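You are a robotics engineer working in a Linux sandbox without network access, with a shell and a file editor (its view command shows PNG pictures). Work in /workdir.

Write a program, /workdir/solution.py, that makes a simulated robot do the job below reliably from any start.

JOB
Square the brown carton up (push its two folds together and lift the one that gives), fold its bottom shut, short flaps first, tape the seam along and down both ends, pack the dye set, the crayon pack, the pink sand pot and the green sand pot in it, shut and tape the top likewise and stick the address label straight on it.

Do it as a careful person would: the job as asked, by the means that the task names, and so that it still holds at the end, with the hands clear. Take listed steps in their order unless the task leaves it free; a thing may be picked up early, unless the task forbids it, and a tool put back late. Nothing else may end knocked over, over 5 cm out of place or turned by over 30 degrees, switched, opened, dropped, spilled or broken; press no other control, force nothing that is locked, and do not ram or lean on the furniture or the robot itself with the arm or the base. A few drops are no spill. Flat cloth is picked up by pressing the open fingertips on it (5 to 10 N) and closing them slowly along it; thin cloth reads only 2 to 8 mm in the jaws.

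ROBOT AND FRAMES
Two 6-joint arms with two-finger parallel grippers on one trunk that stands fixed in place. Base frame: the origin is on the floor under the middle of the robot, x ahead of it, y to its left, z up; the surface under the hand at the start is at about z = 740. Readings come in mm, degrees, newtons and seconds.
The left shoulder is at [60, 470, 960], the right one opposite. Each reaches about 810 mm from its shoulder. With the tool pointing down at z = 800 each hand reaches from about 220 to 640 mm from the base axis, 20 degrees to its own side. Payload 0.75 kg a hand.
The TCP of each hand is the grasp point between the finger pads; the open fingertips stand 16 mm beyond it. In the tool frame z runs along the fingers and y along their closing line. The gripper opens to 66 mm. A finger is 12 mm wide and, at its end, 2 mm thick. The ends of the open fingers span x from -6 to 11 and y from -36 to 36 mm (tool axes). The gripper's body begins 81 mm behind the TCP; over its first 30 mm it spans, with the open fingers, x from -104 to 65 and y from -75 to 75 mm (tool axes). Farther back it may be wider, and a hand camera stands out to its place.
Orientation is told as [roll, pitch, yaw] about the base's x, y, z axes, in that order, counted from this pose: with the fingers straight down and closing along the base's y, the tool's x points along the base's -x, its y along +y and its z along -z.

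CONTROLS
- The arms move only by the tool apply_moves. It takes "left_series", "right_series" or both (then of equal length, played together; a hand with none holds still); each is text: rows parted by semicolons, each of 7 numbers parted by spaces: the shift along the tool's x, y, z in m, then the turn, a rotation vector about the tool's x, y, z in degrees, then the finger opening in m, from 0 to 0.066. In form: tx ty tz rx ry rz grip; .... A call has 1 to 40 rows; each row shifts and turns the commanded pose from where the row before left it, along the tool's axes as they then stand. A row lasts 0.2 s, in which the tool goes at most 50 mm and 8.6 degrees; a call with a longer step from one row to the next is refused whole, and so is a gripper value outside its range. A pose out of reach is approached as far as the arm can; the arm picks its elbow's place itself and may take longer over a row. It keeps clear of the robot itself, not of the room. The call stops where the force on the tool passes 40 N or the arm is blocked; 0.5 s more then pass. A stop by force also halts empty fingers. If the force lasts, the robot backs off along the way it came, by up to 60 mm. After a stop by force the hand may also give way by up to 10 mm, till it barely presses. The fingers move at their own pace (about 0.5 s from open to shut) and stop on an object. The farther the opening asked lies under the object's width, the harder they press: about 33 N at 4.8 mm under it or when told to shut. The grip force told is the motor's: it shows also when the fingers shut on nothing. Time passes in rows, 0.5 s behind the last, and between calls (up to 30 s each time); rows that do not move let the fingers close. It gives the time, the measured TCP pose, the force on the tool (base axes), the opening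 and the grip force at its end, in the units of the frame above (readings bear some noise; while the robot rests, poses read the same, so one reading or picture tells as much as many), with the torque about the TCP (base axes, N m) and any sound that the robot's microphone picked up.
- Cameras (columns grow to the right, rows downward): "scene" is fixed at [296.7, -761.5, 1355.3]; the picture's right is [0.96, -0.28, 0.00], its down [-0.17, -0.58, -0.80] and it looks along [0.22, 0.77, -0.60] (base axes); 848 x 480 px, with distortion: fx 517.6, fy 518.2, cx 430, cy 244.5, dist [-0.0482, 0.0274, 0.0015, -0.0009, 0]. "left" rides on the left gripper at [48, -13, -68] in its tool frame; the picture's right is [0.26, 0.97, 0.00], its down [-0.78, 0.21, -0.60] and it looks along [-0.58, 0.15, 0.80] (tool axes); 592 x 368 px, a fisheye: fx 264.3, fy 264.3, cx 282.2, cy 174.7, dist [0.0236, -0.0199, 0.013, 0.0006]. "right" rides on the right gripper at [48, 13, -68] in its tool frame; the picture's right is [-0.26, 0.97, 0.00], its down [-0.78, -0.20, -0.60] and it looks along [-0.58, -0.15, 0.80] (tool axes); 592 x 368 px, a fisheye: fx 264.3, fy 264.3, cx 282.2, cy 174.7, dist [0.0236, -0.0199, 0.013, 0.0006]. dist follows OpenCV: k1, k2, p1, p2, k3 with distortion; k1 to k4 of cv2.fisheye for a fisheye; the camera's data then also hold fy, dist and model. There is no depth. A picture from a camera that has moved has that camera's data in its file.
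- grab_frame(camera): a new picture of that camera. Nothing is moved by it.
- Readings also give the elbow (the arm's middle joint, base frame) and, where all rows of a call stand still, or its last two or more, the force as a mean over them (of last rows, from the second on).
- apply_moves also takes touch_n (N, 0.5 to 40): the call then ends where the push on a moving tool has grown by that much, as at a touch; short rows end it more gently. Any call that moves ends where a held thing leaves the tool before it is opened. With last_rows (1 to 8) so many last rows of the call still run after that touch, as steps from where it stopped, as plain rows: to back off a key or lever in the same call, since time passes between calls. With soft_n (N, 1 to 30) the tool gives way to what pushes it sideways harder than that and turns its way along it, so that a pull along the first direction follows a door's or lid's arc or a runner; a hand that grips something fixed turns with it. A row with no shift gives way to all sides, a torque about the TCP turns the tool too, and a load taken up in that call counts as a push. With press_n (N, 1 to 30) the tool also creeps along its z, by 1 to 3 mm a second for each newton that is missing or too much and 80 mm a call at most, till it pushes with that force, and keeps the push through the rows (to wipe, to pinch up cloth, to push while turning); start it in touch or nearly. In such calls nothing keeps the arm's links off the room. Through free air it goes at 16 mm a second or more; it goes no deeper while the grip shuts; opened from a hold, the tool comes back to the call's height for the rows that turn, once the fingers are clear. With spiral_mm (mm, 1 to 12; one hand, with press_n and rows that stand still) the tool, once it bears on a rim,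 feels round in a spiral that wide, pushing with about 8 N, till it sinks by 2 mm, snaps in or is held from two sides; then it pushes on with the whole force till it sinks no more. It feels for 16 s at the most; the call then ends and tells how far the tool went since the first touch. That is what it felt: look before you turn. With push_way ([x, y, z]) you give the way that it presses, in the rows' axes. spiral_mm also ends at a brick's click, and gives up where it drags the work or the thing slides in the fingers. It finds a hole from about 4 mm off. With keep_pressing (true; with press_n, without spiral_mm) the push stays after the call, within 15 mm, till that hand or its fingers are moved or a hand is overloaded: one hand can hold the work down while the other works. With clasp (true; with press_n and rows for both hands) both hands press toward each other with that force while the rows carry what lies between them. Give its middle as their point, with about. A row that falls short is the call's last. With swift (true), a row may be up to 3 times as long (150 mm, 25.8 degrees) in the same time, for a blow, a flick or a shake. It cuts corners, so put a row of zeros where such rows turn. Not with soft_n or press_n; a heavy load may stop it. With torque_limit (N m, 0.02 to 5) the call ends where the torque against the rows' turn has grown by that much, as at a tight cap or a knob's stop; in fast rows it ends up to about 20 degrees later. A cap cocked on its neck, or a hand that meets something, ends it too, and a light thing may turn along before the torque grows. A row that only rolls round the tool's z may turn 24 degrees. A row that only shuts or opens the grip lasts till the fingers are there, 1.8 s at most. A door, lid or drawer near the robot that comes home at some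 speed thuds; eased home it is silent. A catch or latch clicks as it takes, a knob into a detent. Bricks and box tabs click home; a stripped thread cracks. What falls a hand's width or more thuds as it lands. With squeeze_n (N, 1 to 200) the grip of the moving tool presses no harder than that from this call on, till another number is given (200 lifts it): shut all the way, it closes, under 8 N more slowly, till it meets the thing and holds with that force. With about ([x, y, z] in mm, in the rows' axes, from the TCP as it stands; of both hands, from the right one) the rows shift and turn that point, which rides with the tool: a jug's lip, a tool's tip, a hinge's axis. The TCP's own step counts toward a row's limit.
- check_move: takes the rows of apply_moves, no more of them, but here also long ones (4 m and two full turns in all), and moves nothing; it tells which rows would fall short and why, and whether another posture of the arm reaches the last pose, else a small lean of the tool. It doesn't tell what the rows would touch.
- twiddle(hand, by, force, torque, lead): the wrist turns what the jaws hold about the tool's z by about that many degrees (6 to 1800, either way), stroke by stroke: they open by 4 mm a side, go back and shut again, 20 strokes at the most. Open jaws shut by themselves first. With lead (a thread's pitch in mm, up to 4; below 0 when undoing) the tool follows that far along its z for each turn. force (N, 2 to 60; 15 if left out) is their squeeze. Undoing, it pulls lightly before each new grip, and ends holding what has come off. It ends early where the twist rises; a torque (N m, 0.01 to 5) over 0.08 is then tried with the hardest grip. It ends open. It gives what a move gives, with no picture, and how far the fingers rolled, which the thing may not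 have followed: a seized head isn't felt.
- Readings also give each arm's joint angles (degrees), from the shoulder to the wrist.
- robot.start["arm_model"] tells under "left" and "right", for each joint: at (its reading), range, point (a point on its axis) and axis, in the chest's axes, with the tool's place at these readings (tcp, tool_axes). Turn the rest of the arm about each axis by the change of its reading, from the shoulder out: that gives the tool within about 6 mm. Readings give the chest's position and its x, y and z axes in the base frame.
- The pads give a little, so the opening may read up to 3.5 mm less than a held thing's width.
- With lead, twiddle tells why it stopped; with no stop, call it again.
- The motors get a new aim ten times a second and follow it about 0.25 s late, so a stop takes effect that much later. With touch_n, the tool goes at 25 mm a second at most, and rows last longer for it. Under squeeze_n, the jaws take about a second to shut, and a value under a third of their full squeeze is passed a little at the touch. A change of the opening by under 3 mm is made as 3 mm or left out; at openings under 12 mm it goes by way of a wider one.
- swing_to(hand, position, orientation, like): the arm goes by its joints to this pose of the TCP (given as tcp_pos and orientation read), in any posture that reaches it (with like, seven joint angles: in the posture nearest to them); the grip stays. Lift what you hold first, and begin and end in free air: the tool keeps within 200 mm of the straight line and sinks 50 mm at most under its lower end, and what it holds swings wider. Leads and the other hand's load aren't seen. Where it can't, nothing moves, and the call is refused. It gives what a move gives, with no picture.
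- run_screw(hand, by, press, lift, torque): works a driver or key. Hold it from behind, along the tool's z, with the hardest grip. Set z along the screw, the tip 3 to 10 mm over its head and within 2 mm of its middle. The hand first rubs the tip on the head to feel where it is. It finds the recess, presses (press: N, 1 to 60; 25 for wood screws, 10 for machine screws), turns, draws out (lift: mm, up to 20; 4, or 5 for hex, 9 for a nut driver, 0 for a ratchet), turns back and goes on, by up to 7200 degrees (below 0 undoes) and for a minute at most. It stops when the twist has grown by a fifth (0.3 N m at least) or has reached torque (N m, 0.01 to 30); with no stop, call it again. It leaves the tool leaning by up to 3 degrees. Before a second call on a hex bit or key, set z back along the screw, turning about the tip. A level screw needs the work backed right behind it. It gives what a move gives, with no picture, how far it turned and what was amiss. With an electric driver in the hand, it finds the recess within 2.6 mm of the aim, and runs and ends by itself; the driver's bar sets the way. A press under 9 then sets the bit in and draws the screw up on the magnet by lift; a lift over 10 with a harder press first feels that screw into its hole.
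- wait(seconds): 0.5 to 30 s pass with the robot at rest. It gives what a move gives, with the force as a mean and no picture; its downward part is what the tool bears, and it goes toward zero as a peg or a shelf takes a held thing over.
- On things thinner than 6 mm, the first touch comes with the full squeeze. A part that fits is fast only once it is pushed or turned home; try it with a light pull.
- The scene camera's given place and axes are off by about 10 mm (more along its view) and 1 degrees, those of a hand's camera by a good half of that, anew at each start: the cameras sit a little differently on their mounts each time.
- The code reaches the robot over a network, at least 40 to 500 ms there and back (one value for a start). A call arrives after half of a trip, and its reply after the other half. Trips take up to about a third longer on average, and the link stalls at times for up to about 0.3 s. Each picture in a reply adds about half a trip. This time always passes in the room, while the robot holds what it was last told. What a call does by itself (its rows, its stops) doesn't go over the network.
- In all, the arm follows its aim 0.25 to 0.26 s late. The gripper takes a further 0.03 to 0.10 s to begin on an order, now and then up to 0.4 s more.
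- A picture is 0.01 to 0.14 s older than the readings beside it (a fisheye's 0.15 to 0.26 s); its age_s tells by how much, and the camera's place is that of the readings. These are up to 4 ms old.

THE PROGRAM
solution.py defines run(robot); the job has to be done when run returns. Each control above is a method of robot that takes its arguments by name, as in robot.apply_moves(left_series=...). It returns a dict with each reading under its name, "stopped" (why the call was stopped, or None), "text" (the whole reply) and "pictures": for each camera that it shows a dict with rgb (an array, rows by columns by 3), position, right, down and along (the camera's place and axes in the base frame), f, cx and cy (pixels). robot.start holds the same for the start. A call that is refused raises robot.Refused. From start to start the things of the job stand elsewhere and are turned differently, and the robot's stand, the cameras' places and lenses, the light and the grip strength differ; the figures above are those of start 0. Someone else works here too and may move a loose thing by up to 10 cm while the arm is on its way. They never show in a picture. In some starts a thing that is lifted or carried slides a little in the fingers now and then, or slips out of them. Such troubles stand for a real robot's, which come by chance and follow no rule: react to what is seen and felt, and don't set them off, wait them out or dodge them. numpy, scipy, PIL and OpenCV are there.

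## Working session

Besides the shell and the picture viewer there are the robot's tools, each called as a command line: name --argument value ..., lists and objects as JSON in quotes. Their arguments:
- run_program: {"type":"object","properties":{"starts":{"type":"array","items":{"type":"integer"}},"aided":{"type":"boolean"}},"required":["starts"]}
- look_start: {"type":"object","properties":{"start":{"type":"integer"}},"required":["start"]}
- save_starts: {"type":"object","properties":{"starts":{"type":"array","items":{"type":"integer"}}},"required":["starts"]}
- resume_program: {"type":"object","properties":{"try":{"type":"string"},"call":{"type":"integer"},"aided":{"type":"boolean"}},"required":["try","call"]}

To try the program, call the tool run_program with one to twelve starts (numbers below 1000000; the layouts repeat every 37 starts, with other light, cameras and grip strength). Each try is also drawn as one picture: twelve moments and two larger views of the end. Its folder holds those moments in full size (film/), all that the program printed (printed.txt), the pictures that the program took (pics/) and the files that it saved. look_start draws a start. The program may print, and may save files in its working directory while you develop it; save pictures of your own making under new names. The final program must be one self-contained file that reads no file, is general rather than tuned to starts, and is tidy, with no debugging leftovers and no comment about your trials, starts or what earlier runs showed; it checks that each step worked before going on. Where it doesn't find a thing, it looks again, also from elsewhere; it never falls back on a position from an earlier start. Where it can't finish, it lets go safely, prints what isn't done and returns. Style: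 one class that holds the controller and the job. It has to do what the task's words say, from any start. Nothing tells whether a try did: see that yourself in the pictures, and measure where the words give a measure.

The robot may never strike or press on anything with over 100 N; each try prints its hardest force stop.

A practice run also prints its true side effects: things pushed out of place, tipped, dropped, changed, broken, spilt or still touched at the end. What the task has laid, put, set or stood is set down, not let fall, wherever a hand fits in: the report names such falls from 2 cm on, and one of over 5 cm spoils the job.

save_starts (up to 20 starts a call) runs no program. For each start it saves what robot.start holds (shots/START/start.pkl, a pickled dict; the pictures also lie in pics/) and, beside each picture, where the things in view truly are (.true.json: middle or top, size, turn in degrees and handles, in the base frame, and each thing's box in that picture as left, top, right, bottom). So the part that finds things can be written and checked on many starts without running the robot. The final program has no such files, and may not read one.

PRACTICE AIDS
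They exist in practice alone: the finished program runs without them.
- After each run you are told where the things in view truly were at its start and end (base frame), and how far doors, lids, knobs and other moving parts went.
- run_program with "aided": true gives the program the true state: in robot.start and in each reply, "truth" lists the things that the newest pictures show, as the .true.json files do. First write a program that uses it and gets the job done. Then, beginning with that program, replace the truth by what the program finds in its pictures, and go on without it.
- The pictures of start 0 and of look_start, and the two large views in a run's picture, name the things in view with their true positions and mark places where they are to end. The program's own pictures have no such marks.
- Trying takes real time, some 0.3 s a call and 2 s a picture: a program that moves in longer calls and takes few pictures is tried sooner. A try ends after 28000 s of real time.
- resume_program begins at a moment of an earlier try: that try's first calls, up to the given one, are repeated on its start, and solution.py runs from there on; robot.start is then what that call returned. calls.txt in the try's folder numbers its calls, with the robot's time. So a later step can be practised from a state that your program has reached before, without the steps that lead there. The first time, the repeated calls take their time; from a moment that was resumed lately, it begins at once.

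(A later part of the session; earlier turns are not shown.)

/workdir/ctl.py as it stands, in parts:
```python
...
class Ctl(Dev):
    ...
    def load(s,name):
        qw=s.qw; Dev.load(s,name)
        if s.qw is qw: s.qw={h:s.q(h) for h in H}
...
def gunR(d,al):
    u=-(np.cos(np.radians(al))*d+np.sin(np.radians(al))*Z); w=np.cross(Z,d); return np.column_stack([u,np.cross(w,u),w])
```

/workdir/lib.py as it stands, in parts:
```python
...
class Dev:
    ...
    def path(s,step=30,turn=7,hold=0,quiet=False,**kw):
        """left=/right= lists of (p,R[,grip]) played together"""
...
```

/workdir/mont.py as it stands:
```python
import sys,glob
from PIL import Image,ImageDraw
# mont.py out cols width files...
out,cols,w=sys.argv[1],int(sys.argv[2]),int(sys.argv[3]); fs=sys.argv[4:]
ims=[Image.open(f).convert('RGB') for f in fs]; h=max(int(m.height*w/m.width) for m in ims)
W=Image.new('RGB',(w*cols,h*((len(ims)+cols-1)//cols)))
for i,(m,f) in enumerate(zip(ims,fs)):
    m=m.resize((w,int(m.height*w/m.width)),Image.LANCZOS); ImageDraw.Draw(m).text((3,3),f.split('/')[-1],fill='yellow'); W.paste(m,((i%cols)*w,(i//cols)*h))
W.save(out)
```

```bash
cd /workdir; cat steps.py solution.py dry.py
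```

```text
from ctl import *
def square(s,bl=30,br=42,Fc=22,Fd=15,top=95):
    C,a=s.C(); C[2]=740
    L=C-110*a; Rr=C+260*a
    RL=frame(tilt(a,bl),x=-a); RR=frame(tilt(-a,br),x=a)
    s.move(left=W(tool(L-22*a+50*Z,RL),RL,66),right=W(tool(Rr+22*a+50*Z,RR),RR,66),quiet=True)
    s.move(left=W(tool(L-22*a+25*Z,RL)),right=W(tool(Rr+22*a+25*Z,RR)),step=10,quiet=True)
    for h in H: s.touch(h,-35*Z)
    s.move(left=W(s.want['left'][0]+15*a,F=-2*Z),right=W(s.want['right'][0]-20*a,F=-2*Z),step=4,quiet=True)
    s.move(left=[W(F=-Fd*Z),W(F=-Fd*Z+(Fc-8)*a)],right=[W(),W(F=-Fc*a)],fstep=4,quiet=True)
    p0=s.want['right'][0]
    def arc(t): t=np.radians(t); return p0+150*((np.cos(t)-1)*a+(np.sin(t)-.035)*Z)
    s.move(right=W(arc(12)),step=4,quiet=True);s.carton()
    s.move(right=[W(arc(20),F=-12*a),W(arc(30),F=-6*a)],left=W(F=-10*Z+4*a),step=8,quiet=True)
    s.move(right=[W(arc(38),F=-3*a-Z),W(arc(45))],left=W(F=-2*Z),step=10,quiet=True)
    tip=s.want['left'][0]+16*RL[:,2]; RL2=frame(tilt(a,55),x=-a)
    s.move(left=W(tool(tip+8*Z,RL2),RL2,F=0*Z),turn=4,quiet=True)
    s.move(right=[W(arc(t)) for t in np.linspace(53,top,6)],step=12,quiet=True);s.carton()
    s.call('wait',seconds=10)
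    s.move(right=[W(arc(t),F=0*Z) for t in np.linspace(top-8,45,6)]+[W(arc(45)+30*a)],step=15,quiet=True)
    s.move(left=[W(s.want['left'][0]+20*Z-10*a),W(s.want['left'][0]+200*Z-40*a,RL)],right=W(s.want['right'][0]+100*Z+20*a),quiet=True);s.carton()
def ang(s,n): return s.T['brown carton '+n]['now']
def standup(s,End=V(455,-100,0)):
    C,a=s.C(); C[2]=740; b=rot(Z,-90)@a; th=np.radians(ang(s,'left wall')); zb=5+150*np.sin(th)
    E=C+(150*np.cos(th)-50)*a+124*b+zb*Z
    Rf=frame(-b,x=a); Rp=lambda g: rot(-a,g)@Rf; R=Rp(35)
    s.move(right=[W(E+130*Z+60*a,Rp(80)),W(tool(E-7*b+80*Z,R),R),W(tool(E-7*b+14*Z,R))],quiet=True)
    s.go('right',tool(E-28*b,R),step=12); P=tool(E-34*b+26*Z,R); s.go('right',P,g=0,step=8); s.carton()
    pts=[]
    for g in np.linspace(42,90,6):
        t=(g-35)/55; p=P+(End-P)*t; gg=np.radians(90*t**.7); p[2]=740+233*np.sin(gg)+(P[2]-740)*np.cos(gg)+8; pts.append(W(p,Rp(g)))
    for k in (0,2,4): s.move(right=pts[k:k+2],step=15,turn=4); s.carton()
def geo(s):
    """standing carton: corner B (back-left), a along back wall to the right, f outward of back wall"""
    t=s.T['brown carton back wall']; a=rot(Z,s.T['brown carton']['yaw'])@X; f=rot(Z,90)@a
    c=V(*t['centre']); c[2]=0; return c-110*a-1.75*f,a,f
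def box(s):
    """standing carton: centre M, a, f from the truth"""
    t=s.T['brown carton']; a=rot(Z,t['yaw'])@X; f=rot(Z,90)@a
    M=(V(*t['centre'])+V(*s.T['brown carton back wall']['centre']))/2; M[2]=0; return M,a,f
def best(s,h,p,z,x):
    """of the two tool frames with this z and +-x, the one with the smaller wrist roll"""
    c=[frame(z,x=k*x) for k in(1,-1)]
    return min(c,key=lambda R:abs(ik(h,p,R)[5]) if ik(h,p,R) is not None else 999)
def shortflaps(s,zh,top=120,hold=10):
    M,a,f=box(s); out={'left':-a,'right':a}; R={h:best(s,h,M+110*out[h]+zh*Z,tilt(-out[h],40),Z) for h in H}
    def wp(h,ph,r,off):
        p=np.radians(ph); d=np.cos(p)*Z-np.sin(p)*out[h]; n=np.sin(p)*Z+np.cos(p)*out[h]
        return W(tool(M+110*out[h]+zh*Z+r*d+off*n,R[h]),R[h],50)
    s.move(**{h:[wp(h,0,130,50),wp(h,0,58,30)] for h in H},quiet=True)
    s.move(**{h:[wp(h,0,58,8),wp(h,15,56,8),wp(h,30,52,8)] for h in H},step=8); s.carton()
    s.move(**{h:[wp(h,50,48,8),wp(h,70,44,8),wp(h,90,40,8)] for h in H},step=8); s.carton()
    s.move(**{h:[wp(h,105,38,8),wp(h,top,38,8)] for h in H},step=8); s.carton()
    s.call('wait',seconds=hold); s.carton()
    s.move(**{h:[wp(h,90,40,8),wp(h,45,50,8),wp(h,10,110,30)] for h in H},step=20,quiet=True); s.carton()
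def flapW(s,h,hinge,out,ph,r,off,R,g=None,F=None):
    p=np.radians(ph); d=np.cos(p)*Z-np.sin(p)*out; n=np.sin(p)*Z+np.cos(p)*out
    return W(tool(hinge+r*d+off*n,R),R,g,F)
def back(s):
    c=V(*s.T['brown carton back wall']['centre']); c[2]=0; a=rot(Z,s.T['brown carton']['yaw'])@X; f=rot(Z,90)@a
    return c-76.75*f,a,f
def carry(s,h,M2,yaw,lift=2):
    M,a,f=back(s); p,R=s.want[h]; Q=rot(Z,yaw-s.T['brown carton']['yaw'])
    s.move(**{h:[W(p+lift*Z),W(M2+Q@(p-M)+lift*Z,Q@R),W(M2+Q@(p-M)-1*Z)]},turn=4,step=15); s.carton()
    if os.environ.get('DRY'): s.T['brown carton']['yaw']=yaw; s.T['brown carton back wall']['centre']=M2+76.75*Q@f
def closerest(s,zh):
    """R pinches the back flap, left short flap is set. zh = hinge of the short flaps"""
    M,a,f=back(s); RL=frame(tilt(a,45),x=-Z); tip=M+77*f-75*a+(zh+52)*Z
    s.move(left=[W(tool(tip+70*Z-20*a,RL),RL,50),W(tool(tip,RL))],step=20); s.settle('left'); s.go('left',g=0,hold=1); s.carton()
    s.go('right',g=40,hold=2,quiet=True); s.go('right',s.want['right'][0]+45*Z,rot(a,12)@s.want['right'][1],quiet=True); s.carton()
    M,a,f=back(s); hr=M+110*a+zh*Z; RR=best(s,'right',hr,tilt(-a,42),Z)
    wr=lambda ph,r=55,off=7: flapW(s,'right',hr,a,ph,r,off,RR,56)
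    s.move(right=[wr(0,105,-10),wr(0,100,25),wr(0,60,25)],quiet=True)
    for ph in (10,30,50,70,90,112):
        s.move(right=wr(ph),step=8); s.carton()
    s.call('wait',seconds=10); s.carton()
    s.move(right=[wr(70),wr(30,100)],quiet=True); s.carton(); s.save('shorts')
    M,a,f=back(s); hg=M-75*f+10*a+(zh+4)*Z; RF=best(s,'right',hg,tilt(f,35),Z)
    w=lambda ph,r=50,off=7: flapW(s,'right',hg,-f,ph,r,off,RF,56)
    s.move(right=[W(s.want['right'][0]+20*Z),w(0,110,30),w(0,55,25)],quiet=True)
    for ph in (10,30,50,70,90):
        s.move(right=w(ph),step=8); s.carton()
    s.go('right',F=-6*Z); s.carton(); s.save('front')
    s.go('left',g=66,hold=2,quiet=True)
    M,a,f=back(s); hb=M+75*f-75*a+(zh+4)*Z
    wl=lambda ph,r=48,off=5: flapW(s,'left',hb-33*f,f,ph,r,off,RL,66)
    for ph,r in ((0,52),(20,52),(40,50),(60,46),(80,42),(90,42)):
        s.move(left=wl(ph,r),step=8); s.carton()
    s.go('left',F=-10*Z); s.carton()
    s.move(right=W(s.want['right'][0]+100*Z-50*f,F=0*Z),quiet=True); s.carton()
def overbend(s,h,side,zh,k=1,hold=8):
    M,a,f=back(s); hr=M+110*side*a+zh*Z+25*k*f; RR=frame(tilt(k*f,10),x=-k*f)
    wr=lambda ph,r=45,off=6: flapW(s,h,hr,side*a,ph,r,off,RR,0)
    s.move(**{h:[wr(40,125),wr(50,55,25)]},quiet=True); s.settle(h)
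    for ph in (90,115,140,165):
        s.move(**{h:wr(ph)},step=8); s.carton()
    s.call('wait',seconds=hold); s.carton()
    s.move(**{h:[wr(130),wr(100),wr(80,50,40),wr(40,125)]},step=20,quiet=True); s.carton()
def turnbox(s,zh,M2,yaw):
    M,a,f=back(s); tip=M-77*f+(zh+50)*Z; R=best(s,'right',tip,-Z,a)
    s.move(right=[W(tool(tip+70*Z,R),R,50),W(tool(tip,R))],step=20,quiet=True); s.go('right',g=0,hold=1)
    carry(s,'right',M2,yaw); s.go('right',g=50,hold=1,quiet=True); s.by('right',55*Z,quiet=True); s.carton()
def longflaps(s,zh,x=-30,skew=25):
    M,a,f=back(s); out={'left':f,'right':-f}; hg={h:M+75*out[h]+x*a+(zh+4)*Z for h in H}
    RL={'left':frame(rot(f,skew)@tilt(-f,35) if (rot(f,skew)@tilt(-f,35))@a>0 else rot(f,-skew)@tilt(-f,35),x=-f),'right':best(s,'right',hg['right'],tilt(f,45),Z)}
    if RL['left'][2,0]>0: RL['left']=RL['left']@rot(Z,180)
    w=lambda h,ph,r=52,off=7,F=0: flapW(s,h,hg[h],out[h],ph,r,off,RL[h],60,-F*(np.cos(np.radians(ph))*out[h]+np.sin(np.radians(ph))*Z))
    s.move(**{h:[w(h,0,115,40),w(h,0,58,30)] for h in H},quiet=True)
    for ph,F in ((0,0),(10,5),(30,7),(50,7),(70,7),(88,8)):
        s.move(**{h:w(h,ph,F=F) for h in H},step=8); s.carton()
    s.call('wait',seconds=8); s.carton()
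    M,a,f=back(s); RT=frame(tilt(rot(Z,-10)@a,52),x=-Z); tip=M-72*a+(zh+7)*Z
    s.move(left=[w('left',60),w('left',40,60,20),W(tool(tip+75*Z+5*f,RT),RT,66)],quiet=True); s.carton(); s.settle('left')
    s.move(left=W(tool(tip+5*Z+5*f,RT),F=-5*Z),step=10); s.carton(); s.go('left',F=-12*Z); s.carton()
    s.move(right=[W(s.want['right'][0]+30*Z,F=0*Z),W(s.want['right'][0]+100*Z-80*f)],quiet=True); s.carton()
def pickgun(s):
    R=ori([0,25,10]); s.go('right',V(420,-500,960),R,quiet=True); s.pic('right')
    t=s.T['red tape gun']; G=V(*t['centre']); u=rot(Z,t['yaw'])@X; v=np.cross(Z,u); Rg=np.column_stack([u,v,Z])
    R=frame(tilt(u,28),y=v); P=G-40*u-17*v; P[2]=746; P=tool(P,R); s.gunhome=(P,R)
    s.Rtg=frame(tilt(u,34),y=v).T@Rg
    s.go('right',P+70*Z,R,g=50,quiet=True); s.settle('right')
    s.go('right',P,step=15); s.go('right',g=0); s.gunfix()
    s.by('right',150*Z,F=4*Z,step=15); s.gunfix()
class Gun:
    def __init__(g,s,zt=913.75):
        g.s=s; g.known=set(s.T); g.zt=zt; g.fix(); g.box()
    def box(g):
        s=g.s; g.M,g.a,g.f=box(s)
    def fix(g): g.ro,g.Rtg=g.s.gunfix(); g.s.at['right']=g.ro
    def at(g,x,z,al,y=0,**k): R=gunR(-g.a,al)@g.Rtg.T; return W(g.M+x*g.a+y*g.f+(g.zt+z)*Z-R@g.ro,R,**k)
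    def rep(g,c=True):
        s,a,f=g.s,g.a,g.f; G,R=s.gunpose(); r=G+R@V(141,-50,0)-g.M-g.zt*Z
        print('   roller a,f,z',V(r@a,r@f,r[2]),'alpha %.0f'%np.degrees(np.arctan2(-R[2,0],R[:,0]@a)),'w',V(R[:,2]@a,R[:,2]@f,R[2,2])*57.3)
        if c: s.carton()
        for k in s.T:
            if k not in g.known: print('   NEW',s.T[k])
def putgun(s):
    P,R=s.gunhome; s.at['right']=np.zeros(3)
    s.move(right=[W(P+200*Z,R,F=4*Z)],step=25,turn=5,quiet=True); s.move(right=W(P+45*Z),step=20,quiet=True); s.move(right=W(P+3*Z,F=0*Z),step=8); s.go('right',g=50,hold=1,quiet=True); s.by('right',90*Z,quiet=True)
    print(s.T['red tape gun'])
def lookend(s,tag=None):
    M,a,f=box(s); x=rot(Z,-25)@a; R=frame(-Z,x=x); p=M+185*a-60*f+880*Z
    s.move(right=[W(p+60*Z-80*f,R,66),W(p)],quiet=True); s.pic('right',tag)
import sys; sys.path.insert(0,'/workdir')
from steps import *
def run(robot):
    s=Ctl(robot); s.load('gunmid'); g=Gun(s); at=g.at; a=g.a; f=g.f; M=g.M
    s.move(right=at(60,25,75),step=8,turn=4); g.fix()
    s.move(right=at(60,12,75,F=-5*Z),step=4); s.move(right=at(85,12,75),step=5); s.move(right=at(85,40,80,F=0*Z),step=8); g.rep(0)
    RL=frame(tilt(rot(Z,-58)@X,38),y=a); RL=RL if RL[2,0]<0 else RL@rot(Z,180); tip=M-20*a+62*f+914*Z
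    s.move(left=[W(s.want['left'][0]+30*Z,F=0*Z),W(s.want['left'][0]+30*Z+100*f),W(tool(tip+30*Z+40*f,RL),RL,30),W(tool(tip+20*Z,RL))],step=15); s.settle('left')
    s.move(left=W(tool(tip,RL),F=-15*Z),step=5); s.carton(); s.pic('scene')
    s.move(right=at(60,12,75,F=-5*Z),step=5); s.move(right=at(-108,12,70,F=-5*Z-1.5*a),step=6); g.rep()
    s.move(right=at(-108,35,70,F=0*Z),step=6); print(s.q('right'))
    s.fly(right=at(-145,20,22),sign=-1,speed=.6); print(s.q('right'),s.qw['right']); g.fix()
    s.move(right=at(-142,-8,22),step=6); g.rep(); s.pic('scene'); s.save('near')
    s.move(right=at(-126,-8,22),step=4); g.rep(0)
    for F in (2,4): s.move(right=at(-126+2*F,-8,22,F=F*a),step=4); g.rep(0)
    for z in (-20,-30,-40,-50,-60,-70,-80):
        s.move(right=at(-118,z,22),step=4); g.rep(0)
    s.carton(); s.save('neardown')
    s.move(right=[at(-150,-60,22,F=0*Z),at(-150,60,22)],step=10); s.pic('scene')
"""kinematic dry run of solution.py: python3 dry.py [start|state]"""
import sys,pickle,json,runpy,os,copy
sys.path.insert(0,'/workdir')
from ctl import *
class Mock:
    class Refused(Exception): pass
    def __init__(s,arg):
        s.shot=pickle.load(open('/workdir/shots/9/start.pkl','rb'))
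        if arg.isdigit():
            s.shot=pickle.load(open(f'/workdir/shots/{arg}/start.pkl','rb')); s.start=dict(s.shot); T={}
            for c in ('scene','left','right'):
                for t in json.load(open(f'/workdir/shots/{arg}/pics/000_{c}.true.json'))['things']: T[t['name']]=t
            s.start['truth']=list(T.values())
        else:
            d=pickle.load(open(f'/workdir/st/{arg}.pkl','rb')); s.start=d['r']; s.start['truth']=list(d['T'].values())
        s.r=dict(s.start); s.r['stopped']=None; s.r.pop('truth')
        s.P={h:(V(*s.r[h+'_tcp_pos']),ori(s.r[h+'_orientation'])) for h in H}
        if not arg.isdigit(): s.P=dict(d['cmd'])
        s.Q={h:np.delete(V(*s.r[h+'_joint angles']),2) for h in H}
    def apply_moves(s,**kw):
        s.r=dict(s.r); n=0
        for h in H:
            if h+'_series' in kw:
                p,R=s.P[h]; rows=kw[h+'_series'].split(';'); n=len(rows)
                for row in rows:
                    v=V(*map(float,row.split())); p=p+R@v[:3]*1000; R=R@Rot.from_rotvec(np.radians(v[3:6])).as_matrix(); s.Q[h]=iknear(h,p,R,s.Q[h])
                s.P[h]=(p,R); s.r[h+'_tcp_pos']=list(p); s.r[h+'_orientation']=list(rpy(R)); s.r[h+'_joint angles']=list(np.insert(s.Q[h],2,0))
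        s.r['time_s']+=n*.2+.8
        return s.r
    def wait(s,seconds): s.r['time_s']+=seconds; return s.r
    def grab_frame(s,camera): return {'pictures':{camera:s.shot['pictures'][camera]}}
os.makedirs('/tmp/dry',exist_ok=True); os.chdir('/tmp/dry')
os.environ['DRY']='1'
Dev.save=lambda s,n:None
m=Mock(sys.argv[1] if len(sys.argv)>1 else '9')
runpy.run_path('/workdir/solution.py')['run'](m)
print('dry ok, time',m.r['time_s'],file=sys.stderr)
```

```bash
cd /workdir
cat runs/046_start9/log.txt | cut -c1-220; ls v | head -80
```

```text
   gun  roller [ 429.4 -161.3  931.8] in tool [-163.   -28.7  109.4] slip(u,v,w) [0.  1.6 2.2] alpha 63 w [-11. -56.  -1.]
[152|349]  r p=[ 422.7 -158.3 1138.2] e=[-3.6 -5.6  1.7] eo=[-0.3 -0.8  0.2] F=[-5.5 -2.1 -7.3] g=21.9/23.1  
   gun  roller [ 437.6 -164.9  934.9] in tool [-165.3  -32.2  115. ] slip(u,v,w) [0.3 1.7 1. ] alpha 75 w [-13. -56.  -0.]
[153|350]  r p=[ 418.7 -159.3 1129.6] e=[-5.1 -4.5  0.7] eo=[-0.2  0.2 -0. ] F=[4.5 2.7 4.5] g=21.9/22.9  
     {'heard': 'rip'}
[154|352]  r p=[ 441.2 -161.6 1130.2] e=[-7.  -1.1  1.3] eo=[ 0.4  1.1 -0.1] F=[-5.4 -1.3  0.7] g=21.9/22.7  
     {'heard': 'rip'}
[155|354]  r p=[ 462.5 -169.  1154.1] e=[-3.  -4.5 -3.5] eo=[-1.1  0.2  0.2] F=[-5.3 -2.6 -7.2] g=21.9/22.9  
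   roller a,f,z [80.9 -8.3 30.3] alpha 81 w [ -0.9 -57.3   1. ]
[156|359]  l p=[370.3 -76.1 947.6] e=[-0.4 -0.9  1. ] eo=[ 0.   0.1 -0.1] F=[-3.   6.9 -1.3] g=29.7/0.2  
[158|362]  l p=[368.7 -78.  933.8] e=[-2.  -2.8  7.2] eo=[-0.5  0.1  0.2] F=[-4.   3.7 21.4] g=28.1/0.1  
    carton [361.0, -226.0, 864.0] -13.0 90 bbf=90 btf=-1 bw=93 fbf=79 ftf=4 lbf=90 ltf=-1 lw=87 rbf=92 rtf=1 rw=87
[160|365]  r p=[ 420.9 -162.5 1133.7] e=[-2.9 -7.7  4.8] eo=[-0.7 -1.5  0.4] F=[5.7 0.6 6.7] g=21.6/23.5  
     {'heard': 'rip'}
[161|372]  r p=[ 278.6 -144.7 1122.6] e=[ 35.6 -31.6  -4. ] eo=[-1.6 -2.  -4.9] F=[17.6 -5.6  3. ] g=24.0/23.4  
     {'heard': 'rip, rip, rip'}
   roller a,f,z [-30.2 -27.4  16.1] alpha 60 w [ -4.9 -57.1   0. ]
    carton [351.0, -230.0, 865.0] -15.0 90 bbf=90 btf=-1 bw=93 fbf=90 ftf=4 lbf=90 ltf=-1 lw=87 rbf=92 rtf=1 rw=87
[162|374]  r p=[ 260.5 -133.5 1143.8] e=[ 17.5 -20.4  -5.8] eo=[-1.7 -1.7 -1.9] F=[ 3.8 -0.6 -7.2] g=23.5/20.6  
[ 58.1 -25.  115.2   3.8  34.3 149.7]
[163|382]  r p=[  87.7  -84.8 1038.7] e=[ 15.  -11.   -3.5] eo=[-0.9  1.2 -1.6] F=[ 0.1  0.1 -2.5] g=21.9/23.0  
     {'heard': 'snap'}
[114.3  -4.4 129.8  92.5 -67.1  51.5] [116.1  -2.4 127.8  91.2 -68.1  51.9]
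   gun  roller [ 214.4 -198.5  935. ] in tool [-191.2  -35.    44.2] slip(u,v,w) [ -1.5 -18.2  -1.8] alpha 23 w [-30. -48.  11.]
[164|384]  r p=[  91.3  -81.  1005.1] e=[ 13.2 -11.1  -2.2] eo=[-1.1  1.3 -1.6] F=[-1.4 -0.4 -2. ] g=21.9/23.1  
   roller a,f,z [-132.5   -9.1  -16.1] alpha 24 w [ -1.2 -57.3   1.1]
    carton [351.0, -229.0, 864.0] -15.0 90 bbf=90 btf=-1 bw=93 fbf=90 ftf=2 lbf=90 ltf=-1 lw=87 rbf=92 rtf=1 rw=87
SAVED near call 165 /workdir/runs/046_start9
[166|386]  r p=[ 102.7  -85.5 1005.5] e=[  9.  -12.   -1.8] eo=[-0.4  1.9 -0.9] F=[-4.   4.9 -8. ] g=23.0/22.9  
   roller a,f,z [-132.5  -17.2  -32.3] alpha 29 w [ -4.7 -57.1  -1. ]
[167|387]  r p=[ 108.8  -87.  1005.3] e=[ 11.3 -12.6  -2. ] eo=[-0.6  1.6 -1.4] F=[-5.5  5.7 -8.1] g=23.8/22.6  
   roller a,f,z [-131.1  -18.8  -40.4] alpha 31 w [ -5.6 -57.   -1. ]
[168|388]  r p=[ 116.1  -87.8 1005.4] e=[ 14.7 -12.5  -1.9] eo=[-0.8  0.9 -1.7] F=[-5.9  6.1 -7.5] g=25.1/23.3  
   roller a,f,z [-132.1  -18.4  -49.9] alpha 35 w [ -6.2 -57.   -1.1]
[169|389]  r p=[117.  -87.5 995. ] e=[ 15.6 -12.2  -0.3] eo=[-1.2  0.5 -1.8] F=[-2.8  1.3  0.5] g=25.1/23.1  
   roller a,f,z [-131.1  -18.2  -60.9] alpha 35 w [ -6.2 -57.   -1.1]
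[170|390]  r p=[117.2 -88.5 985. ] e=[ 15.8 -13.2  -0.3] eo=[-1.2  0.4 -1.7] F=[-4.   1.8  0. ] g=25.1/23.3  
   roller a,f,z [-131.3  -17.5  -71. ] alpha 35 w [ -5.7 -57.   -1. ]
[171|392]  r p=[116.8 -88.6 976.3] e=[ 15.4 -13.3   1. ] eo=[-1.3  0.2 -1.6] F=[-3.9  1.8 -0.9] g=25.1/22.9  
   roller a,f,z [-132.2  -17.8  -80. ] alpha 35 w [ -5.7 -57.   -1. ]
[172|393]  r p=[118.1 -88.4 966.4] e=[ 16.7 -13.1   1.1] eo=[-1.1  0.3 -1.8] F=[-3.   2.6  0. ] g=25.1/22.8  
   roller a,f,z [-131.3  -17.5  -90. ] alpha 35 w [ -5.7 -57.   -1. ]
[173|395]  r p=[118.1 -88.7 957. ] e=[ 16.7 -13.4   1.7] eo=[-1.1  0.3 -1.7] F=[-4.1  1.4  0.1] g=25.1/23.0  
   roller a,f,z [-132.4  -17.4 -100.8] alpha 35 w [ -5.7 -57.   -1. ]
[174|396]  r p=[118.6 -88.5 948.3] e=[ 17.2 -13.2   3. ] eo=[-1.2  0.1 -1.8] F=[-2.7  1.   0. ] g=25.1/23.5  
   roller a,f,z [-132.4  -17.4 -109.8] alpha 35 w [ -5.7 -57.   -1. ]
[175|397]  r p=[119.4 -89.3 938. ] e=[ 18.  -14.    2.7] eo=[-1.4 -0.  -2. ] F=[-1.5 -0.4  0. ] g=25.1/23.3  
   roller a,f,z [-129.9  -18.9 -118.9] alpha 35 w [ -6.2 -57.   -1.1]
    carton [351.0, -229.0, 864.0] -15.0 90 bbf=90 btf=-1 bw=93 fbf=90 ftf=2 lbf=90 ltf=3 lw=87 rbf=92 rtf=1 rw=87
SAVED neardown call 175 /workdir/runs/046_start9
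[176|401]  r p=[  83.8  -80.5 1069.1] e=[ 13.5 -12.4  -6.2] eo=[-1.   1.4 -1.6] F=[-0.9  1.3 -9.4] g=25.1/23.0  
a.png
b.png
c.png
```

```bash
cd /workdir; cat runs/043_start9/log.txt | cut -c1-200; cat runs/044_start9/log.txt | cut -c1-200
```

```text
   gun  roller [ 429.4 -161.3  931.8] in tool [-163.   -28.7  109.4] slip(u,v,w) [0.  1.6 2.2] alpha 63 w [-11. -56.  -1.]
[152|350]  r p=[ 476.1 -169.2 1141. ] e=[-3.4 -4.2  4.8] eo=[ 0.3 -0.1 -0.1] F=[-6.7 -2.  -7.5] g=21.9/23.1  
   gun  roller [ 457.7 -164.4  932.2] in tool [-167.9  -33.8  114.9] slip(u,v,w) [-0.   1.5  0.4] alpha 87 w [-13. -56.  -0.]
   roller a,f,z [77.9  1.6 18.5] alpha 87 w [ -0.1 -57.3  -0.1]
[155|354]  r p=[ 476.4 -167.3 1130.6] e=[-1.  -0.6 -0.6] eo=[ 0.2  0.2 -0.1] F=[6.8 1.7 7. ] g=21.9/22.9  
     {'heard': 'rip'}
   roller a,f,z [76.   0.9 12. ] alpha 86 w [ -1.8 -57.3  -0.1]
[156|356]  r p=[ 509.7 -174.5 1130.1] e=[ 1.1 -0.6 -1.1] eo=[ 0.3  0.  -0.2] F=[-6.3 -1.9  2.9] g=21.9/23.1  
     {'heard': 'rip'}
   roller a,f,z [105.6   2.1  11.9] alpha 87 w [ -2.9 -57.2   0. ]
[157|358]  r p=[ 512.8 -176.1 1141.5] e=[ 1.3 -1.5 -7.7] eo=[-0.8  0.   0.3] F=[-8.2 -1.7 -7.7] g=21.9/22.8  
   roller a,f,z [111.7  -4.7  23.4] alpha 86 w [  1.6 -57.3   0.9]
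[158|360]  r p=[ 578.9 -188.9 1132.5] e=[ 3.6  0.4 -5.5] eo=[-0.3 -0.1  0.3] F=[-11.3  -2.4  -8.1] g=21.9/22.9  
   roller a,f,z [143.8   2.9  19.8] alpha 97 w [ -1.5 -57.3   0.2]
[159|362]  r p=[ 603.7 -195.8 1092. ] e=[ 3.9 -0.8 -3.7] eo=[-0.3 -0.4  0.4] F=[-7.8 -1.3 -5.5] g=21.9/23.0  
   roller a,f,z [144.9   0.1 -12.7] alpha 104 w [ -0.5 -57.3   0.6]
SAVED guncorner call 160 /workdir/runs/043_start9
[161|364]  r p=[ 603.4 -194.9 1084.4] e=[ 5.3 -0.3 -3.6] eo=[-0.2 -0.7  0.6] F=[-2.5 -0.1 -3.8] g=21.9/23.2  
   roller a,f,z [128.5   2.3 -12.8] alpha 109 w [ -0.  -57.3   0.1]
[162|365]  r p=[ 599.7 -195.7 1074.4] e=[  7.4  -2.5 -13.6] eo=[-0.4  0.2  0.4] F=[19.3  3.2 -1.5] g=21.9/22.3  
     {'heard': 'snap'}
   roller a,f,z [127.5   1.1 -24. ] alpha 108 w [ -2.  -57.3   0.9]
[163|366]  r p=[ 596.6 -196.1 1075.2] e=[  7.3  -3.5 -12.8] eo=[-0.5  0.5  0.3] F=[18.2  1.8 -1. ] g=21.9/23.0  
   roller a,f,z [126.1  -1.2 -24.1] alpha 108 w [ -1.3 -57.3   1.1]
[164|367]  r p=[ 590.7 -189.  1076. ] e=[  4.3   2.9 -12. ] eo=[-0.3  1.   0.5] F=[ 9.1  0.  -5. ] g=22.4/22.7  
   roller a,f,z [124.5   6.7 -27. ] alpha 106 w [ -2.4 -57.2   0.9]
[165|369]  r p=[ 589.3 -189.4 1062.6] e=[  2.9   2.5 -13.4] eo=[-0.5  1.3  0.5] F=[19.5  2.2 -1.7] g=22.7/22.3  
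   roller a,f,z [125.    5.6 -41.8] alpha 105 w [ -2.3 -57.2   0.8]
[166|370]  r p=[ 588.1 -189.5 1052.5] e=[  1.7   2.4 -13.5] eo=[-0.5  1.3  0.6] F=[20.2  2.4 -2. ] g=22.7/22.9  
   roller a,f,z [125.3   5.3 -52.7] alpha 105 w [ -2.2 -57.3   0.7]
[167|372]  r p=[ 588.  -189.6 1042.7] e=[  1.6   2.3 -13.3] eo=[-0.5  1.3  0.5] F=[18.9  1.8 -1.7] g=22.7/22.8  
   roller a,f,z [125.3   5.3 -62.7] alpha 105 w [ -2.2 -57.3   0.7]
[168|373]  r p=[ 588.2 -189.6 1033.3] e=[  1.8   2.3 -12.7] eo=[-0.5  1.3  0.5] F=[17.5  1.8 -2.9] g=22.7/23.0  
   roller a,f,z [123.    5.1 -70.8] alpha 105 w [ -2.3 -57.2   0.8]
[169|374]  r p=[ 587.7 -189.9 1021.6] e=[  1.3   2.  -14.4] eo=[-0.5  1.3  0.4] F=[17.6  3.1 -3.7] g=23.0/23.0  
   roller a,f,z [124.5   4.1 -83.7] alpha 105 w [ -2.2 -57.3   0.7]
[170|376]  r p=[ 586.9 -190.3 1013.9] e=[  0.5   1.6 -12.1] eo=[-0.6  1.5  0.2] F=[12.3  1.4 -2.7] g=22.7/23.2  
   roller a,f,z [123.5   2.3 -91.7] alpha 105 w [ -1.  -57.3   0.6]
    carton [362.0, -219.0, 864.0] -12.0 90 bbf=90 btf=-1 bw=93 fbf=90 ftf=1 lbf=90 ltf=-1 lw=87 rbf=92 rtf=1 rw=87
SAVED gundown call 171 /workdir/runs/043_start9
   gun  roller [ 502.4 -174.   822.1] in tool [-170.6  -16.2  121.9] slip(u,v,w) [1.1 2.1 5.2] alpha 75 w [-14. -56.   1.]
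[172|382]  r p=[ 410.6 -298.8 1175.9] e=[ 0.1  2.8 -4.6] eo=[0.  0.3 0.1] F=[ 5.8  0.7 -2. ] g=22.1/23.1  
   roller a,f,z [  85.4 -139.6   55.1] alpha 73 w [ -0.5 -57.2  -3. ]
[175|392]  r p=[ 391.  -520.2  765.7] e=[-9.2  0.8  2.6] eo=[-1.2  1.1  0.7] F=[-3.3  0.7  3. ] g=21.9/22.9  
{'name': 'red tape gun', 'centre': [441.0, -489.0, 769.0], 'size': [307.0, 125.0, 58.0], 'yaw': 11.0, 'tilt': 0, 'foot_top_z': [740.0, 798.0], 'handles': [[353.0, -523.0, 769.0]]}
```

```bash
cd /workdir; ls runs/038_start9 runs/038_start9/pics runs/017_start9/pics runs/015_start9/pics 2>/dev/null | head -70; cat /tmp/q5.py; cat crop.py
```

```text
runs/015_start9/pics:
000_left.json
000_left.png
000_right.json
000_right.png
000_scene.json
000_scene.png
002_right.json
002_right.png
007_right.json
007_right.png
014_right.json
014_right.png
017_right.json
017_right.png
020_left.json
020_left.png
021_scene.json
021_scene.png

runs/017_start9/pics:
000_left.json
000_left.png
000_right.json
000_right.png
000_scene.json
000_scene.png
002_right.json
002_right.png
013_left.json
013_left.png
018_left.json
018_left.png
024_left.json
024_left.png
029_left.json
029_left.png
030_scene.json
030_scene.png

runs/038_start9:
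126_right.pkl
133_scene.pkl
145_scene.pkl
150_scene.pkl
151_left.pkl
calls.txt
film
film.png
log.txt
pics
printed.txt
solution.py

runs/038_start9/pics:
166_scene.json
166_scene.png
168_right.json
168_right.png
176_scene.json
176_scene.png
189_scene.json
189_scene.png
194_scene.json
194_scene.png
195_left.json
195_left.png
import sys; sys.path.insert(0,'/workdir')
from steps import *
d=pickle.load(open('/workdir/st/gunmid.pkl','rb')); Rtg=d['Rtg']; ro=V(-167,-34,112)
for yaw,M in((-40,V(390,-140,0)),(-55,V(390,-140,0)),(-70,V(390,-140,0)),(-90,V(390,-100,0))):
  a=rot(Z,yaw)@X; print(yaw)
  for zt in (914,846):
    o=[]
    for x,z,al in ((-15,12,90),(110,12,90),(130,10,125),(126,-10,150),(126,-55,150),(126,-55,165)):
        R=gunR(-a,al)@Rtg.T; p=M+x*a+(zt+z)*Z-R@ro; q=ik('right',p,R); o.append('%4.0f%4.0f%4.0f%5.0f%4.0f%5.0f|'%tuple(q) if q is not None else 'none')
    print(*o)
R=frame(tilt(rot(Z,10)@X,28),y=rot(Z,100)@X);print(ik('right',V(400,-520,760),R),ik('right',V(400,-520,950),R))
import sys
from PIL import Image,ImageDraw
# crop.py out x0,y0,x1,y1 scale cols files...
b=[int(v) for v in sys.argv[2].split(',')]; k=float(sys.argv[3]); c=int(sys.argv[4]); fs=sys.argv[5:]
w,h=int((b[2]-b[0])*k),int((b[3]-b[1])*k); W=Image.new('RGB',(w*c,h*((len(fs)+c-1)//c)))
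for i,f in enumerate(fs):
    m=Image.open(f).convert('RGB').crop(b).resize((w,h),Image.LANCZOS); ImageDraw.Draw(m).text((3,3),f.split('/')[-1],fill='yellow'); W.paste(m,(i%c*w,i//c*h))
W.save(sys.argv[1])
```

```bash
cd /workdir; python3 mont.py v/a.png 2 800 runs/015_start9/pics/002_right.png runs/038_start9/pics/168_right.png runs/038_start9/pics/195_left.png runs/038_start9/pics/194_scene.png
```

```text
(no output)
```

View /workdir/v/a.png

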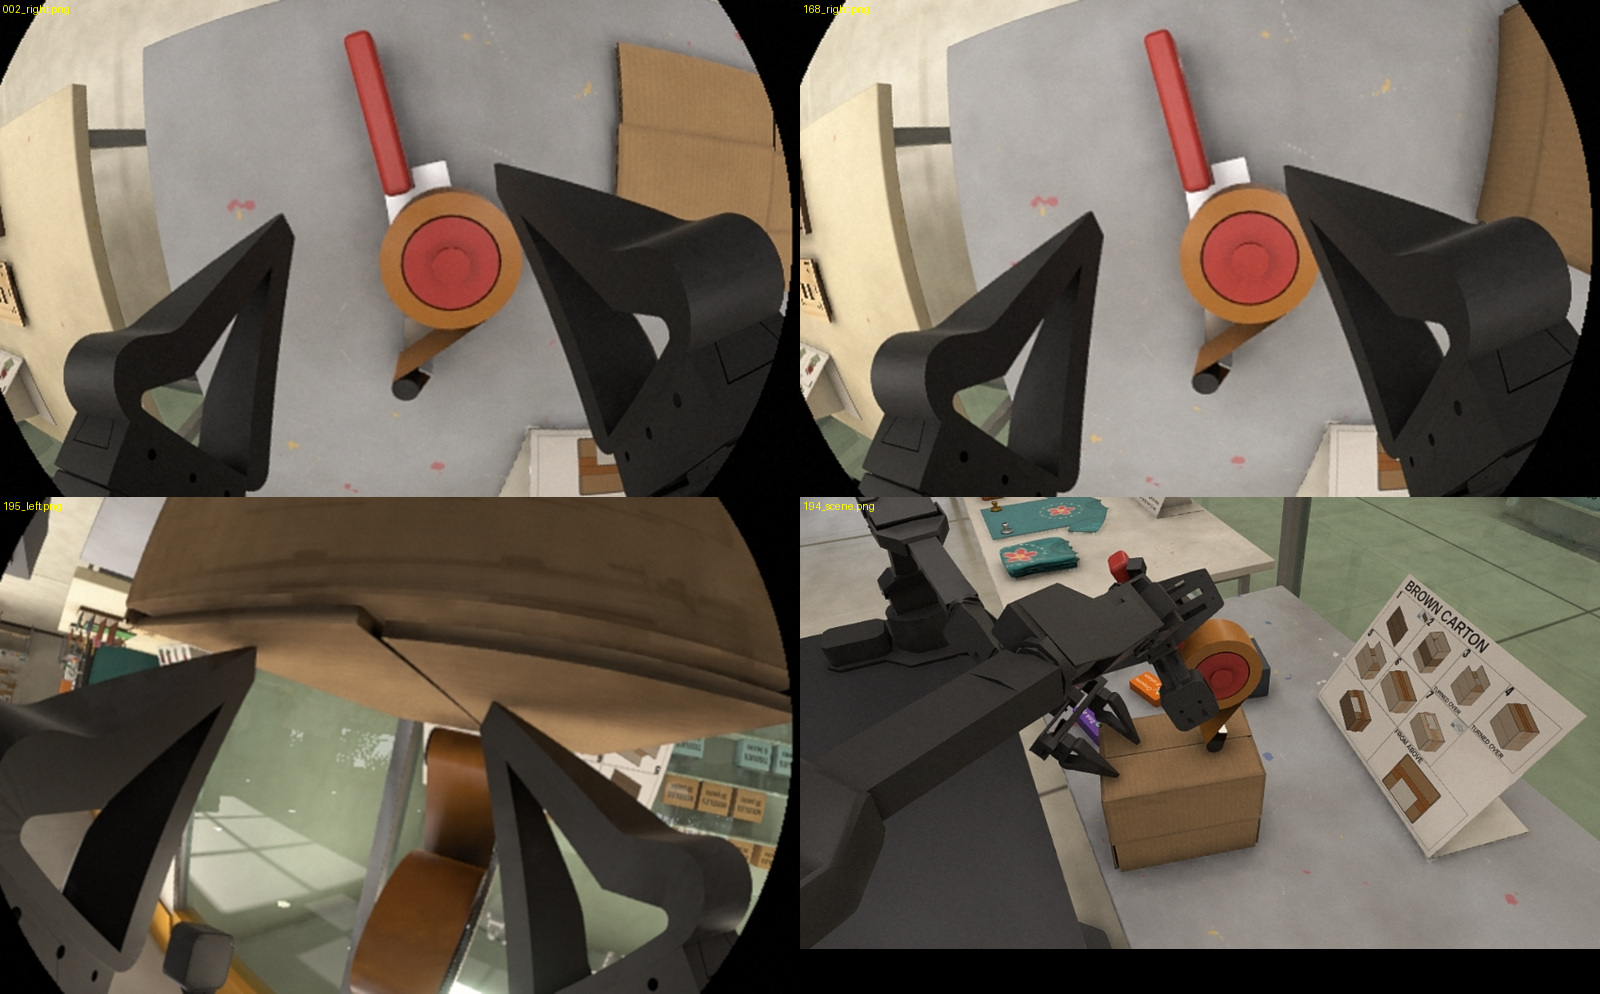

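```bash
cd /workdir; cat > /tmp/q6.py <<'E'
import sys; sys.path.insert(0,'/workdir')
from steps import *
d=pickle.load(open('/workdir/st/gunmid.pkl','rb')); Rtg=d['Rtg']; ro=V(-167,-34,112)
for yaw,M in((-30,V(390,-140,0)),(-45,V(400,-130,0)),(-60,V(410,-110,0)),(-75,V(420,-100,0)),(-90,V(450,-100,0)),(-90,V(450,-200,0)),(-110,V(420,-150,0))):
  a=rot(Z,yaw)@X; print(yaw,M)
  for zt in (914,846):
    print(' zt',zt)
    for x,z,al in ((126,-50,150),(126,0,130),(90,12,100),(0,12,75),(-90,12,50),(-126,0,30),(-126,-50,15)):
        R=gunR(-a,al)@Rtg.T; p=M+x*a+(zt+z)*Z-R@ro; q=ik('right',p,R); w=p-200*R[:,2]
        print('   %5d%4d%4d'%(x,z,al),'%4.0f%4.0f%4.0f |%5.0f%4.0f%5.0f |%5.0f%5.0f%5.0f'%(*q,*ik('right',p,R,True)[3:]) if q is not None else 'none',' p',p.round(),'w',w.round())
E
python3 /tmp/q6.py
```

```text
-30 [ 390. -140.    0.]
 zt 914
     126 -50 150 none  p [ 665. -298.  935.] w [ 666. -490.  991.]
     126   0 130    1  45  45 |   64  83  139 | -116  -83  -41  p [ 634. -280. 1046.] w [ 613. -460. 1132.]
      90  12 100   14  10  83 |   52  58  122 | -128  -58  -58  p [ 527. -219. 1118.] w [ 461. -372. 1228.]
       0  12  75   46 -12 108 |    8  27  153 | -172  -27  -27  p [ 374. -130. 1129.] w [ 266. -259. 1237.]
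     -90  12  50   87  -6 111 |  -69  48 -138 |  111  -48   42  p [ 223.  -43. 1102.] w [  78. -151. 1188.]
    -126   0  30  102  12 106 |  -83  67 -130 |   97  -67   50  p [ 145.    2. 1044.] w [ -22.  -93. 1100.]
    -126 -50  15  106  30 105 |  -92  77 -123 |   88  -77   57  p [121.  16. 949.] w [-56. -73. 978.]
 zt 846
     126 -50 150 none  p [ 665. -298.  867.] w [ 666. -490.  923.]
     126   0 130    1  47  55 |   66  78  128 | -114  -78  -52  p [ 634. -280.  978.] w [ 613. -460. 1064.]
      90  12 100   14  13  93 |   59  51  109 | -121  -51  -71  p [ 527. -219. 1050.] w [ 461. -372. 1160.]
       0  12  75   46  -9 118 |   15  14  145 | -165  -14  -35  p [ 374. -130. 1061.] w [ 266. -259. 1169.]
     -90  12  50   87  -1 119 |  -81  45 -120 |   99  -45   60  p [ 223.  -43. 1034.] w [  78. -151. 1120.]
    -126   0  30  102  19 111 |  -88  66 -118 |   92  -66   62  p [145.   2. 976.] w [ -22.  -93. 1032.]
    -126 -50  15  106  40 105 |  -94  77 -114 |   86  -77   66  p [121.  16. 881.] w [-56. -73. 910.]
-45 [ 400. -130.    0.]
 zt 914
     126 -50 150   -8  45  73 |   79  77  129 | -101  -77  -51  p [ 625. -354.  935.] w [ 576. -540.  991.]
     126   0 130   -3  25  79 |   68  68  130 | -112  -68  -50  p [ 599. -329. 1046.] w [ 533. -497. 1132.]
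      90  12 100   16   1  95 |   46  43  133 | -134  -43  -47  p [ 512. -242. 1118.] w [ 409. -373. 1228.]
       0  12  75   54  -7 103 |  -30  32 -162 |  150  -32   18  p [ 387. -116. 1129.] w [ 249. -213. 1237.]
     -90  12  50   85  11  89 |  -67  62 -137 |  113  -62   43  p [ 264.    7. 1102.] w [  96.  -59. 1188.]
    -126   0  30   95  31  75 |  -77  77 -141 |  103  -77   39  p [ 200.   71. 1044.] w [  14.   22. 1100.]
    -126 -50  15   98  47  71 |  -84  83 -140 |   96  -83   40  p [180.  91. 949.] w [-13.  50. 978.]
 zt 846
     126 -50 150   -8  53  72 |   80  75  122 | -100  -75  -58  p [ 625. -354.  867.] w [ 576. -540.  923.]
     126   0 130   -3  30  85 |   73  64  119 | -107  -64  -61  p [ 599. -329.  978.] w [ 533. -497. 1064.]
      90  12 100   16   3 105 |   58  35  118 | -122  -35  -62  p [ 512. -242. 1050.] w [ 409. -373. 1160.]
       0  12  75   54  -5 113 |  -46  22 -144 |  134  -22   36  p [ 387. -116. 1061.] w [ 249. -213. 1169.]
     -90  12  50   85  15  98 |  -73  58 -124 |  107  -58   56  p [ 264.    7. 1034.] w [  96.  -59. 1120.]
    -126   0  30   95  36  80 |  -79  75 -131 |  101  -75   49  p [200.  71. 976.] w [  14.   22. 1032.]
    -126 -50  15   98  55  70 |  -85  82 -133 |   95  -82   47  p [180.  91. 881.] w [-13.  50. 910.]
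-60 [ 410. -110.    0.]
 zt 914
     126 -50 150  -11  29 103 |   90  65  115 |  -90  -65  -65  p [ 569. -384.  935.] w [ 474. -551.  991.]
     126   0 130   -4   9 103 |   75  52  126 | -105  -52  -54  p [ 551. -353. 1046.] w [ 443. -499. 1132.]
      90  12 100   23  -7 104 |   24  29  163 | -156  -29  -17  p [ 490. -247. 1118.] w [ 356. -347. 1228.]
       0  12  75   60   2  92 |  -48  47 -137 |  132  -47   43  p [ 401.  -93. 1129.] w [ 243. -151. 1237.]
     -90  12  50   82  33  56 |  -64  77 -143 |  116  -77   37  p [ 314.   58. 1102.] w [ 134.   37. 1188.]
    -126   0  30 none  p [ 269.  135. 1044.] w [  77.  136. 1100.]
    -126 -50  15 none  p [255. 160. 949.] w [ 57. 171. 978.]
 zt 846
     126 -50 150  -11  39 103 |   94  66  105 |  -86  -66  -75  p [ 569. -384.  867.] w [ 474. -551.  923.]
     126   0 130   -4  15 109 |   84  50  111 |  -96  -50  -69  p [ 551. -353.  978.] w [ 443. -499. 1064.]
      90  12 100   23  -4 114 |   40  18  145 | -140  -18  -35  p [ 490. -247. 1050.] w [ 356. -347. 1160.]
       0  12  75   60   4 103 |  -58  39 -122 |  122  -39   58  p [ 401.  -93. 1061.] w [ 243. -151. 1169.]
     -90  12  50   82  34  67 |  -67  72 -132 |  113  -72   48  p [ 314.   58. 1034.] w [ 134.   37. 1120.]
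    -126   0  30 none  p [269. 135. 976.] w [  77.  136. 1032.]
    -126 -50  15 none  p [255. 160. 881.] w [ 57. 171. 910.]
-75 [ 420. -100.    0.]
 zt 914
     126 -50 150  -13  16 128 |  106  59  101 |  -74  -59  -79  p [ 503. -406.  935.] w [ 368. -543.  991.]
     126   0 130   -3  -7 123 |   82  37  125 |  -98  -37  -55  p [ 493. -372. 1046.] w [ 352. -484. 1132.]
      90  12 100   32 -12 110 |  -19  28 -145 |  161  -28   35  p [ 462. -253. 1118.] w [ 306. -315. 1228.]
       0  12  75   63  11  80 |  -53  63 -126 |  127  -63   54  p [ 416.  -81. 1129.] w [ 248.  -96. 1237.]
     -90  12  50 none  p [ 371.   87. 1102.] w [ 192.  113. 1188.]
    -126   0  30 none  p [ 347.  174. 1044.] w [ 162.  224. 1100.]
    -126 -50  15 none  p [340. 201. 949.] w [152. 262. 978.]
 zt 846
     126 -50 150  -13  28 128 |  113  63   88 |  -67  -63  -92  p [ 503. -406.  867.] w [ 368. -543.  923.]
     126   0 130   -3   1 130 |  101  37  101 |  -79  -37  -79  p [ 493. -372.  978.] w [ 352. -484. 1064.]
      90  12 100   32  -9 120 |  -34  16 -129 |  146  -16   51  p [ 462. -253. 1050.] w [ 306. -315. 1160.]
       0  12  75   63  13  90 |  -59  56 -114 |  121  -56   66  p [ 416.  -81. 1061.] w [ 248.  -96. 1169.]
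     -90  12  50 none  p [ 371.   87. 1034.] w [ 192.  113. 1120.]
    -126   0  30 none  p [347. 174. 976.] w [ 162.  224. 1032.]
    -126 -50  15 none  p [340. 201. 881.] w [152. 262. 910.]
-90 [ 450. -100.    0.]
 zt 914
     126 -50 150  -11   5 146 |  128  54   88 |  -52  -54  -92  p [ 451. -417.  935.] w [ 285. -514.  991.]
     126   0 130    4 -20 136 |   87  17  130 |  -93  -17  -50  p [ 451. -381. 1046.] w [ 285. -453. 1132.]
      90  12 100   41 -12 109 |  -45  41 -110 |  135  -41   70  p [ 451. -258. 1118.] w [ 285. -278. 1228.]
       0  12  75   62  24  61 |  -55  78 -122 |  125  -78   58  p [ 451.  -81. 1129.] w [ 285.  -52. 1237.]
     -90  12  50 none  p [ 451.   93. 1102.] w [ 285.  165. 1188.]
    -126   0  30 none  p [ 451.  183. 1044.] w [ 285.  280. 1100.]
    -126 -50  15 none  p [451. 211. 949.] w [285. 319. 978.]
 zt 846
     126 -50 150  -11  22 146 |  136  65   73 |  -44  -65 -107  p [ 451. -417.  867.] w [ 285. -514.  923.]
     126   0 130    4 -11 143 |  131  23   83 |  -49  -23  -97  p [ 451. -381.  978.] w [ 285. -453. 1064.]
      90  12 100   41  -9 119 |  -60  33  -93 |  120  -33   87  p [ 451. -258. 1050.] w [ 285. -278. 1160.]
       0  12  75   62  24  74 |  -58  70 -111 |  122  -70   69  p [ 451.  -81. 1061.] w [ 285.  -52. 1169.]
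     -90  12  50 none  p [ 451.   93. 1034.] w [ 285.  165. 1120.]
    -126   0  30 none  p [451. 183. 976.] w [ 285.  280. 1032.]
    -126 -50  15 none  p [451. 211. 881.] w [285. 319. 910.]
-90 [ 450. -200.    0.]
 zt 914
     126 -50 150  -33  10 139 |  105  62   97 |  -75  -62  -83  p [ 451. -517.  935.] w [ 285. -614.  991.]
     126   0 130  -20 -17 133 |   81  39  124 |  -99  -39  -56  p [ 451. -481. 1046.] w [ 285. -553. 1132.]
      90  12 100   22 -22 118 |  -26  31 -136 |  154  -31   44  p [ 451. -358. 1118.] w [ 285. -378. 1228.]
       0  12  75   55   6  87 |  -56  67 -120 |  124  -67   60  p [ 451. -181. 1129.] w [ 285. -152. 1237.]
     -90  12  50 none  p [ 451.   -7. 1102.] w [ 285.   65. 1188.]
    -126   0  30 none  p [ 451.   83. 1044.] w [ 285.  180. 1100.]
    -126 -50  15 none  p [451. 111. 949.] w [285. 219. 978.]
 zt 846
     126 -50 150  -33  24 139 |  111  67   81 |  -69  -67  -99  p [ 451. -517.  867.] w [ 285. -614.  923.]
     126   0 130  -20  -8 140 |  101  40   99 |  -79  -40  -81  p [ 451. -481.  978.] w [ 285. -553. 1064.]
      90  12 100   22 -19 129 |  -43  19 -118 |  137  -19   62  p [ 451. -358. 1050.] w [ 285. -378. 1160.]
       0  12  75   55   8  98 |  -61  61 -108 |  119  -61   72  p [ 451. -181. 1061.] w [ 285. -152. 1169.]
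     -90  12  50   67  57  25 |  -65  94 -143 |  115  -94   37  p [ 451.   -7. 1034.] w [ 285.   65. 1120.]
    -126   0  30 none  p [451.  83. 976.] w [ 285.  180. 1032.]
    -126 -50  15 none  p [451. 111. 881.] w [285. 219. 910.]
-110 [ 420. -150.    0.]
 zt 914
     126 -50 150  -11 -26 178 |  152  48   78 |  -28  -48 -102  p [ 312. -448.  935.] w [ 123. -483.  991.]
     126   0 130   28 -52 154 |  -56  27  -71 |  124  -27  109  p [ 324. -415. 1046.] w [ 144. -425. 1132.]
      90  12 100   56 -20 116 |  -57  69  -84 |  123  -69   96  p [ 366. -299. 1118.] w [ 204. -261. 1228.]
       0  12  75   62  24  61 |  -58  95 -111 |  122  -95   69  p [ 427. -132. 1129.] w [ 281.  -48. 1237.]
     -90  12  50 none  p [ 487.   31. 1102.] w [ 355.  156. 1188.]
    -126   0  30 none  p [ 517.  116. 1044.] w [ 395.  264. 1100.]
    -126 -50  15 none  p [527. 142. 949.] w [408. 301. 978.]
 zt 846
     126 -50 150  -11  30 177 |  159  99   55 |  -21  -99 -125  p [ 312. -448.  867.] w [ 123. -483.  923.]
     126   0 130   28 -43 164 |  -99  22  -23 |   81  -22  157  p [ 324. -415.  978.] w [ 144. -425. 1064.]
      90  12 100   56 -16 127 |  -62  62  -71 |  118  -62  109  p [ 366. -299. 1050.] w [ 204. -261. 1160.]
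       0  12  75   62  24  73 |  -57  88 -100 |  123  -88   80  p [ 427. -132. 1061.] w [ 281.  -48. 1169.]
     -90  12  50 none  p [ 487.   31. 1034.] w [ 355.  156. 1120.]
    -126   0  30 none  p [517. 116. 976.] w [ 395.  264. 1032.]
    -126 -50  15 none  p [527. 142. 881.] w [408. 301. 910.]
```

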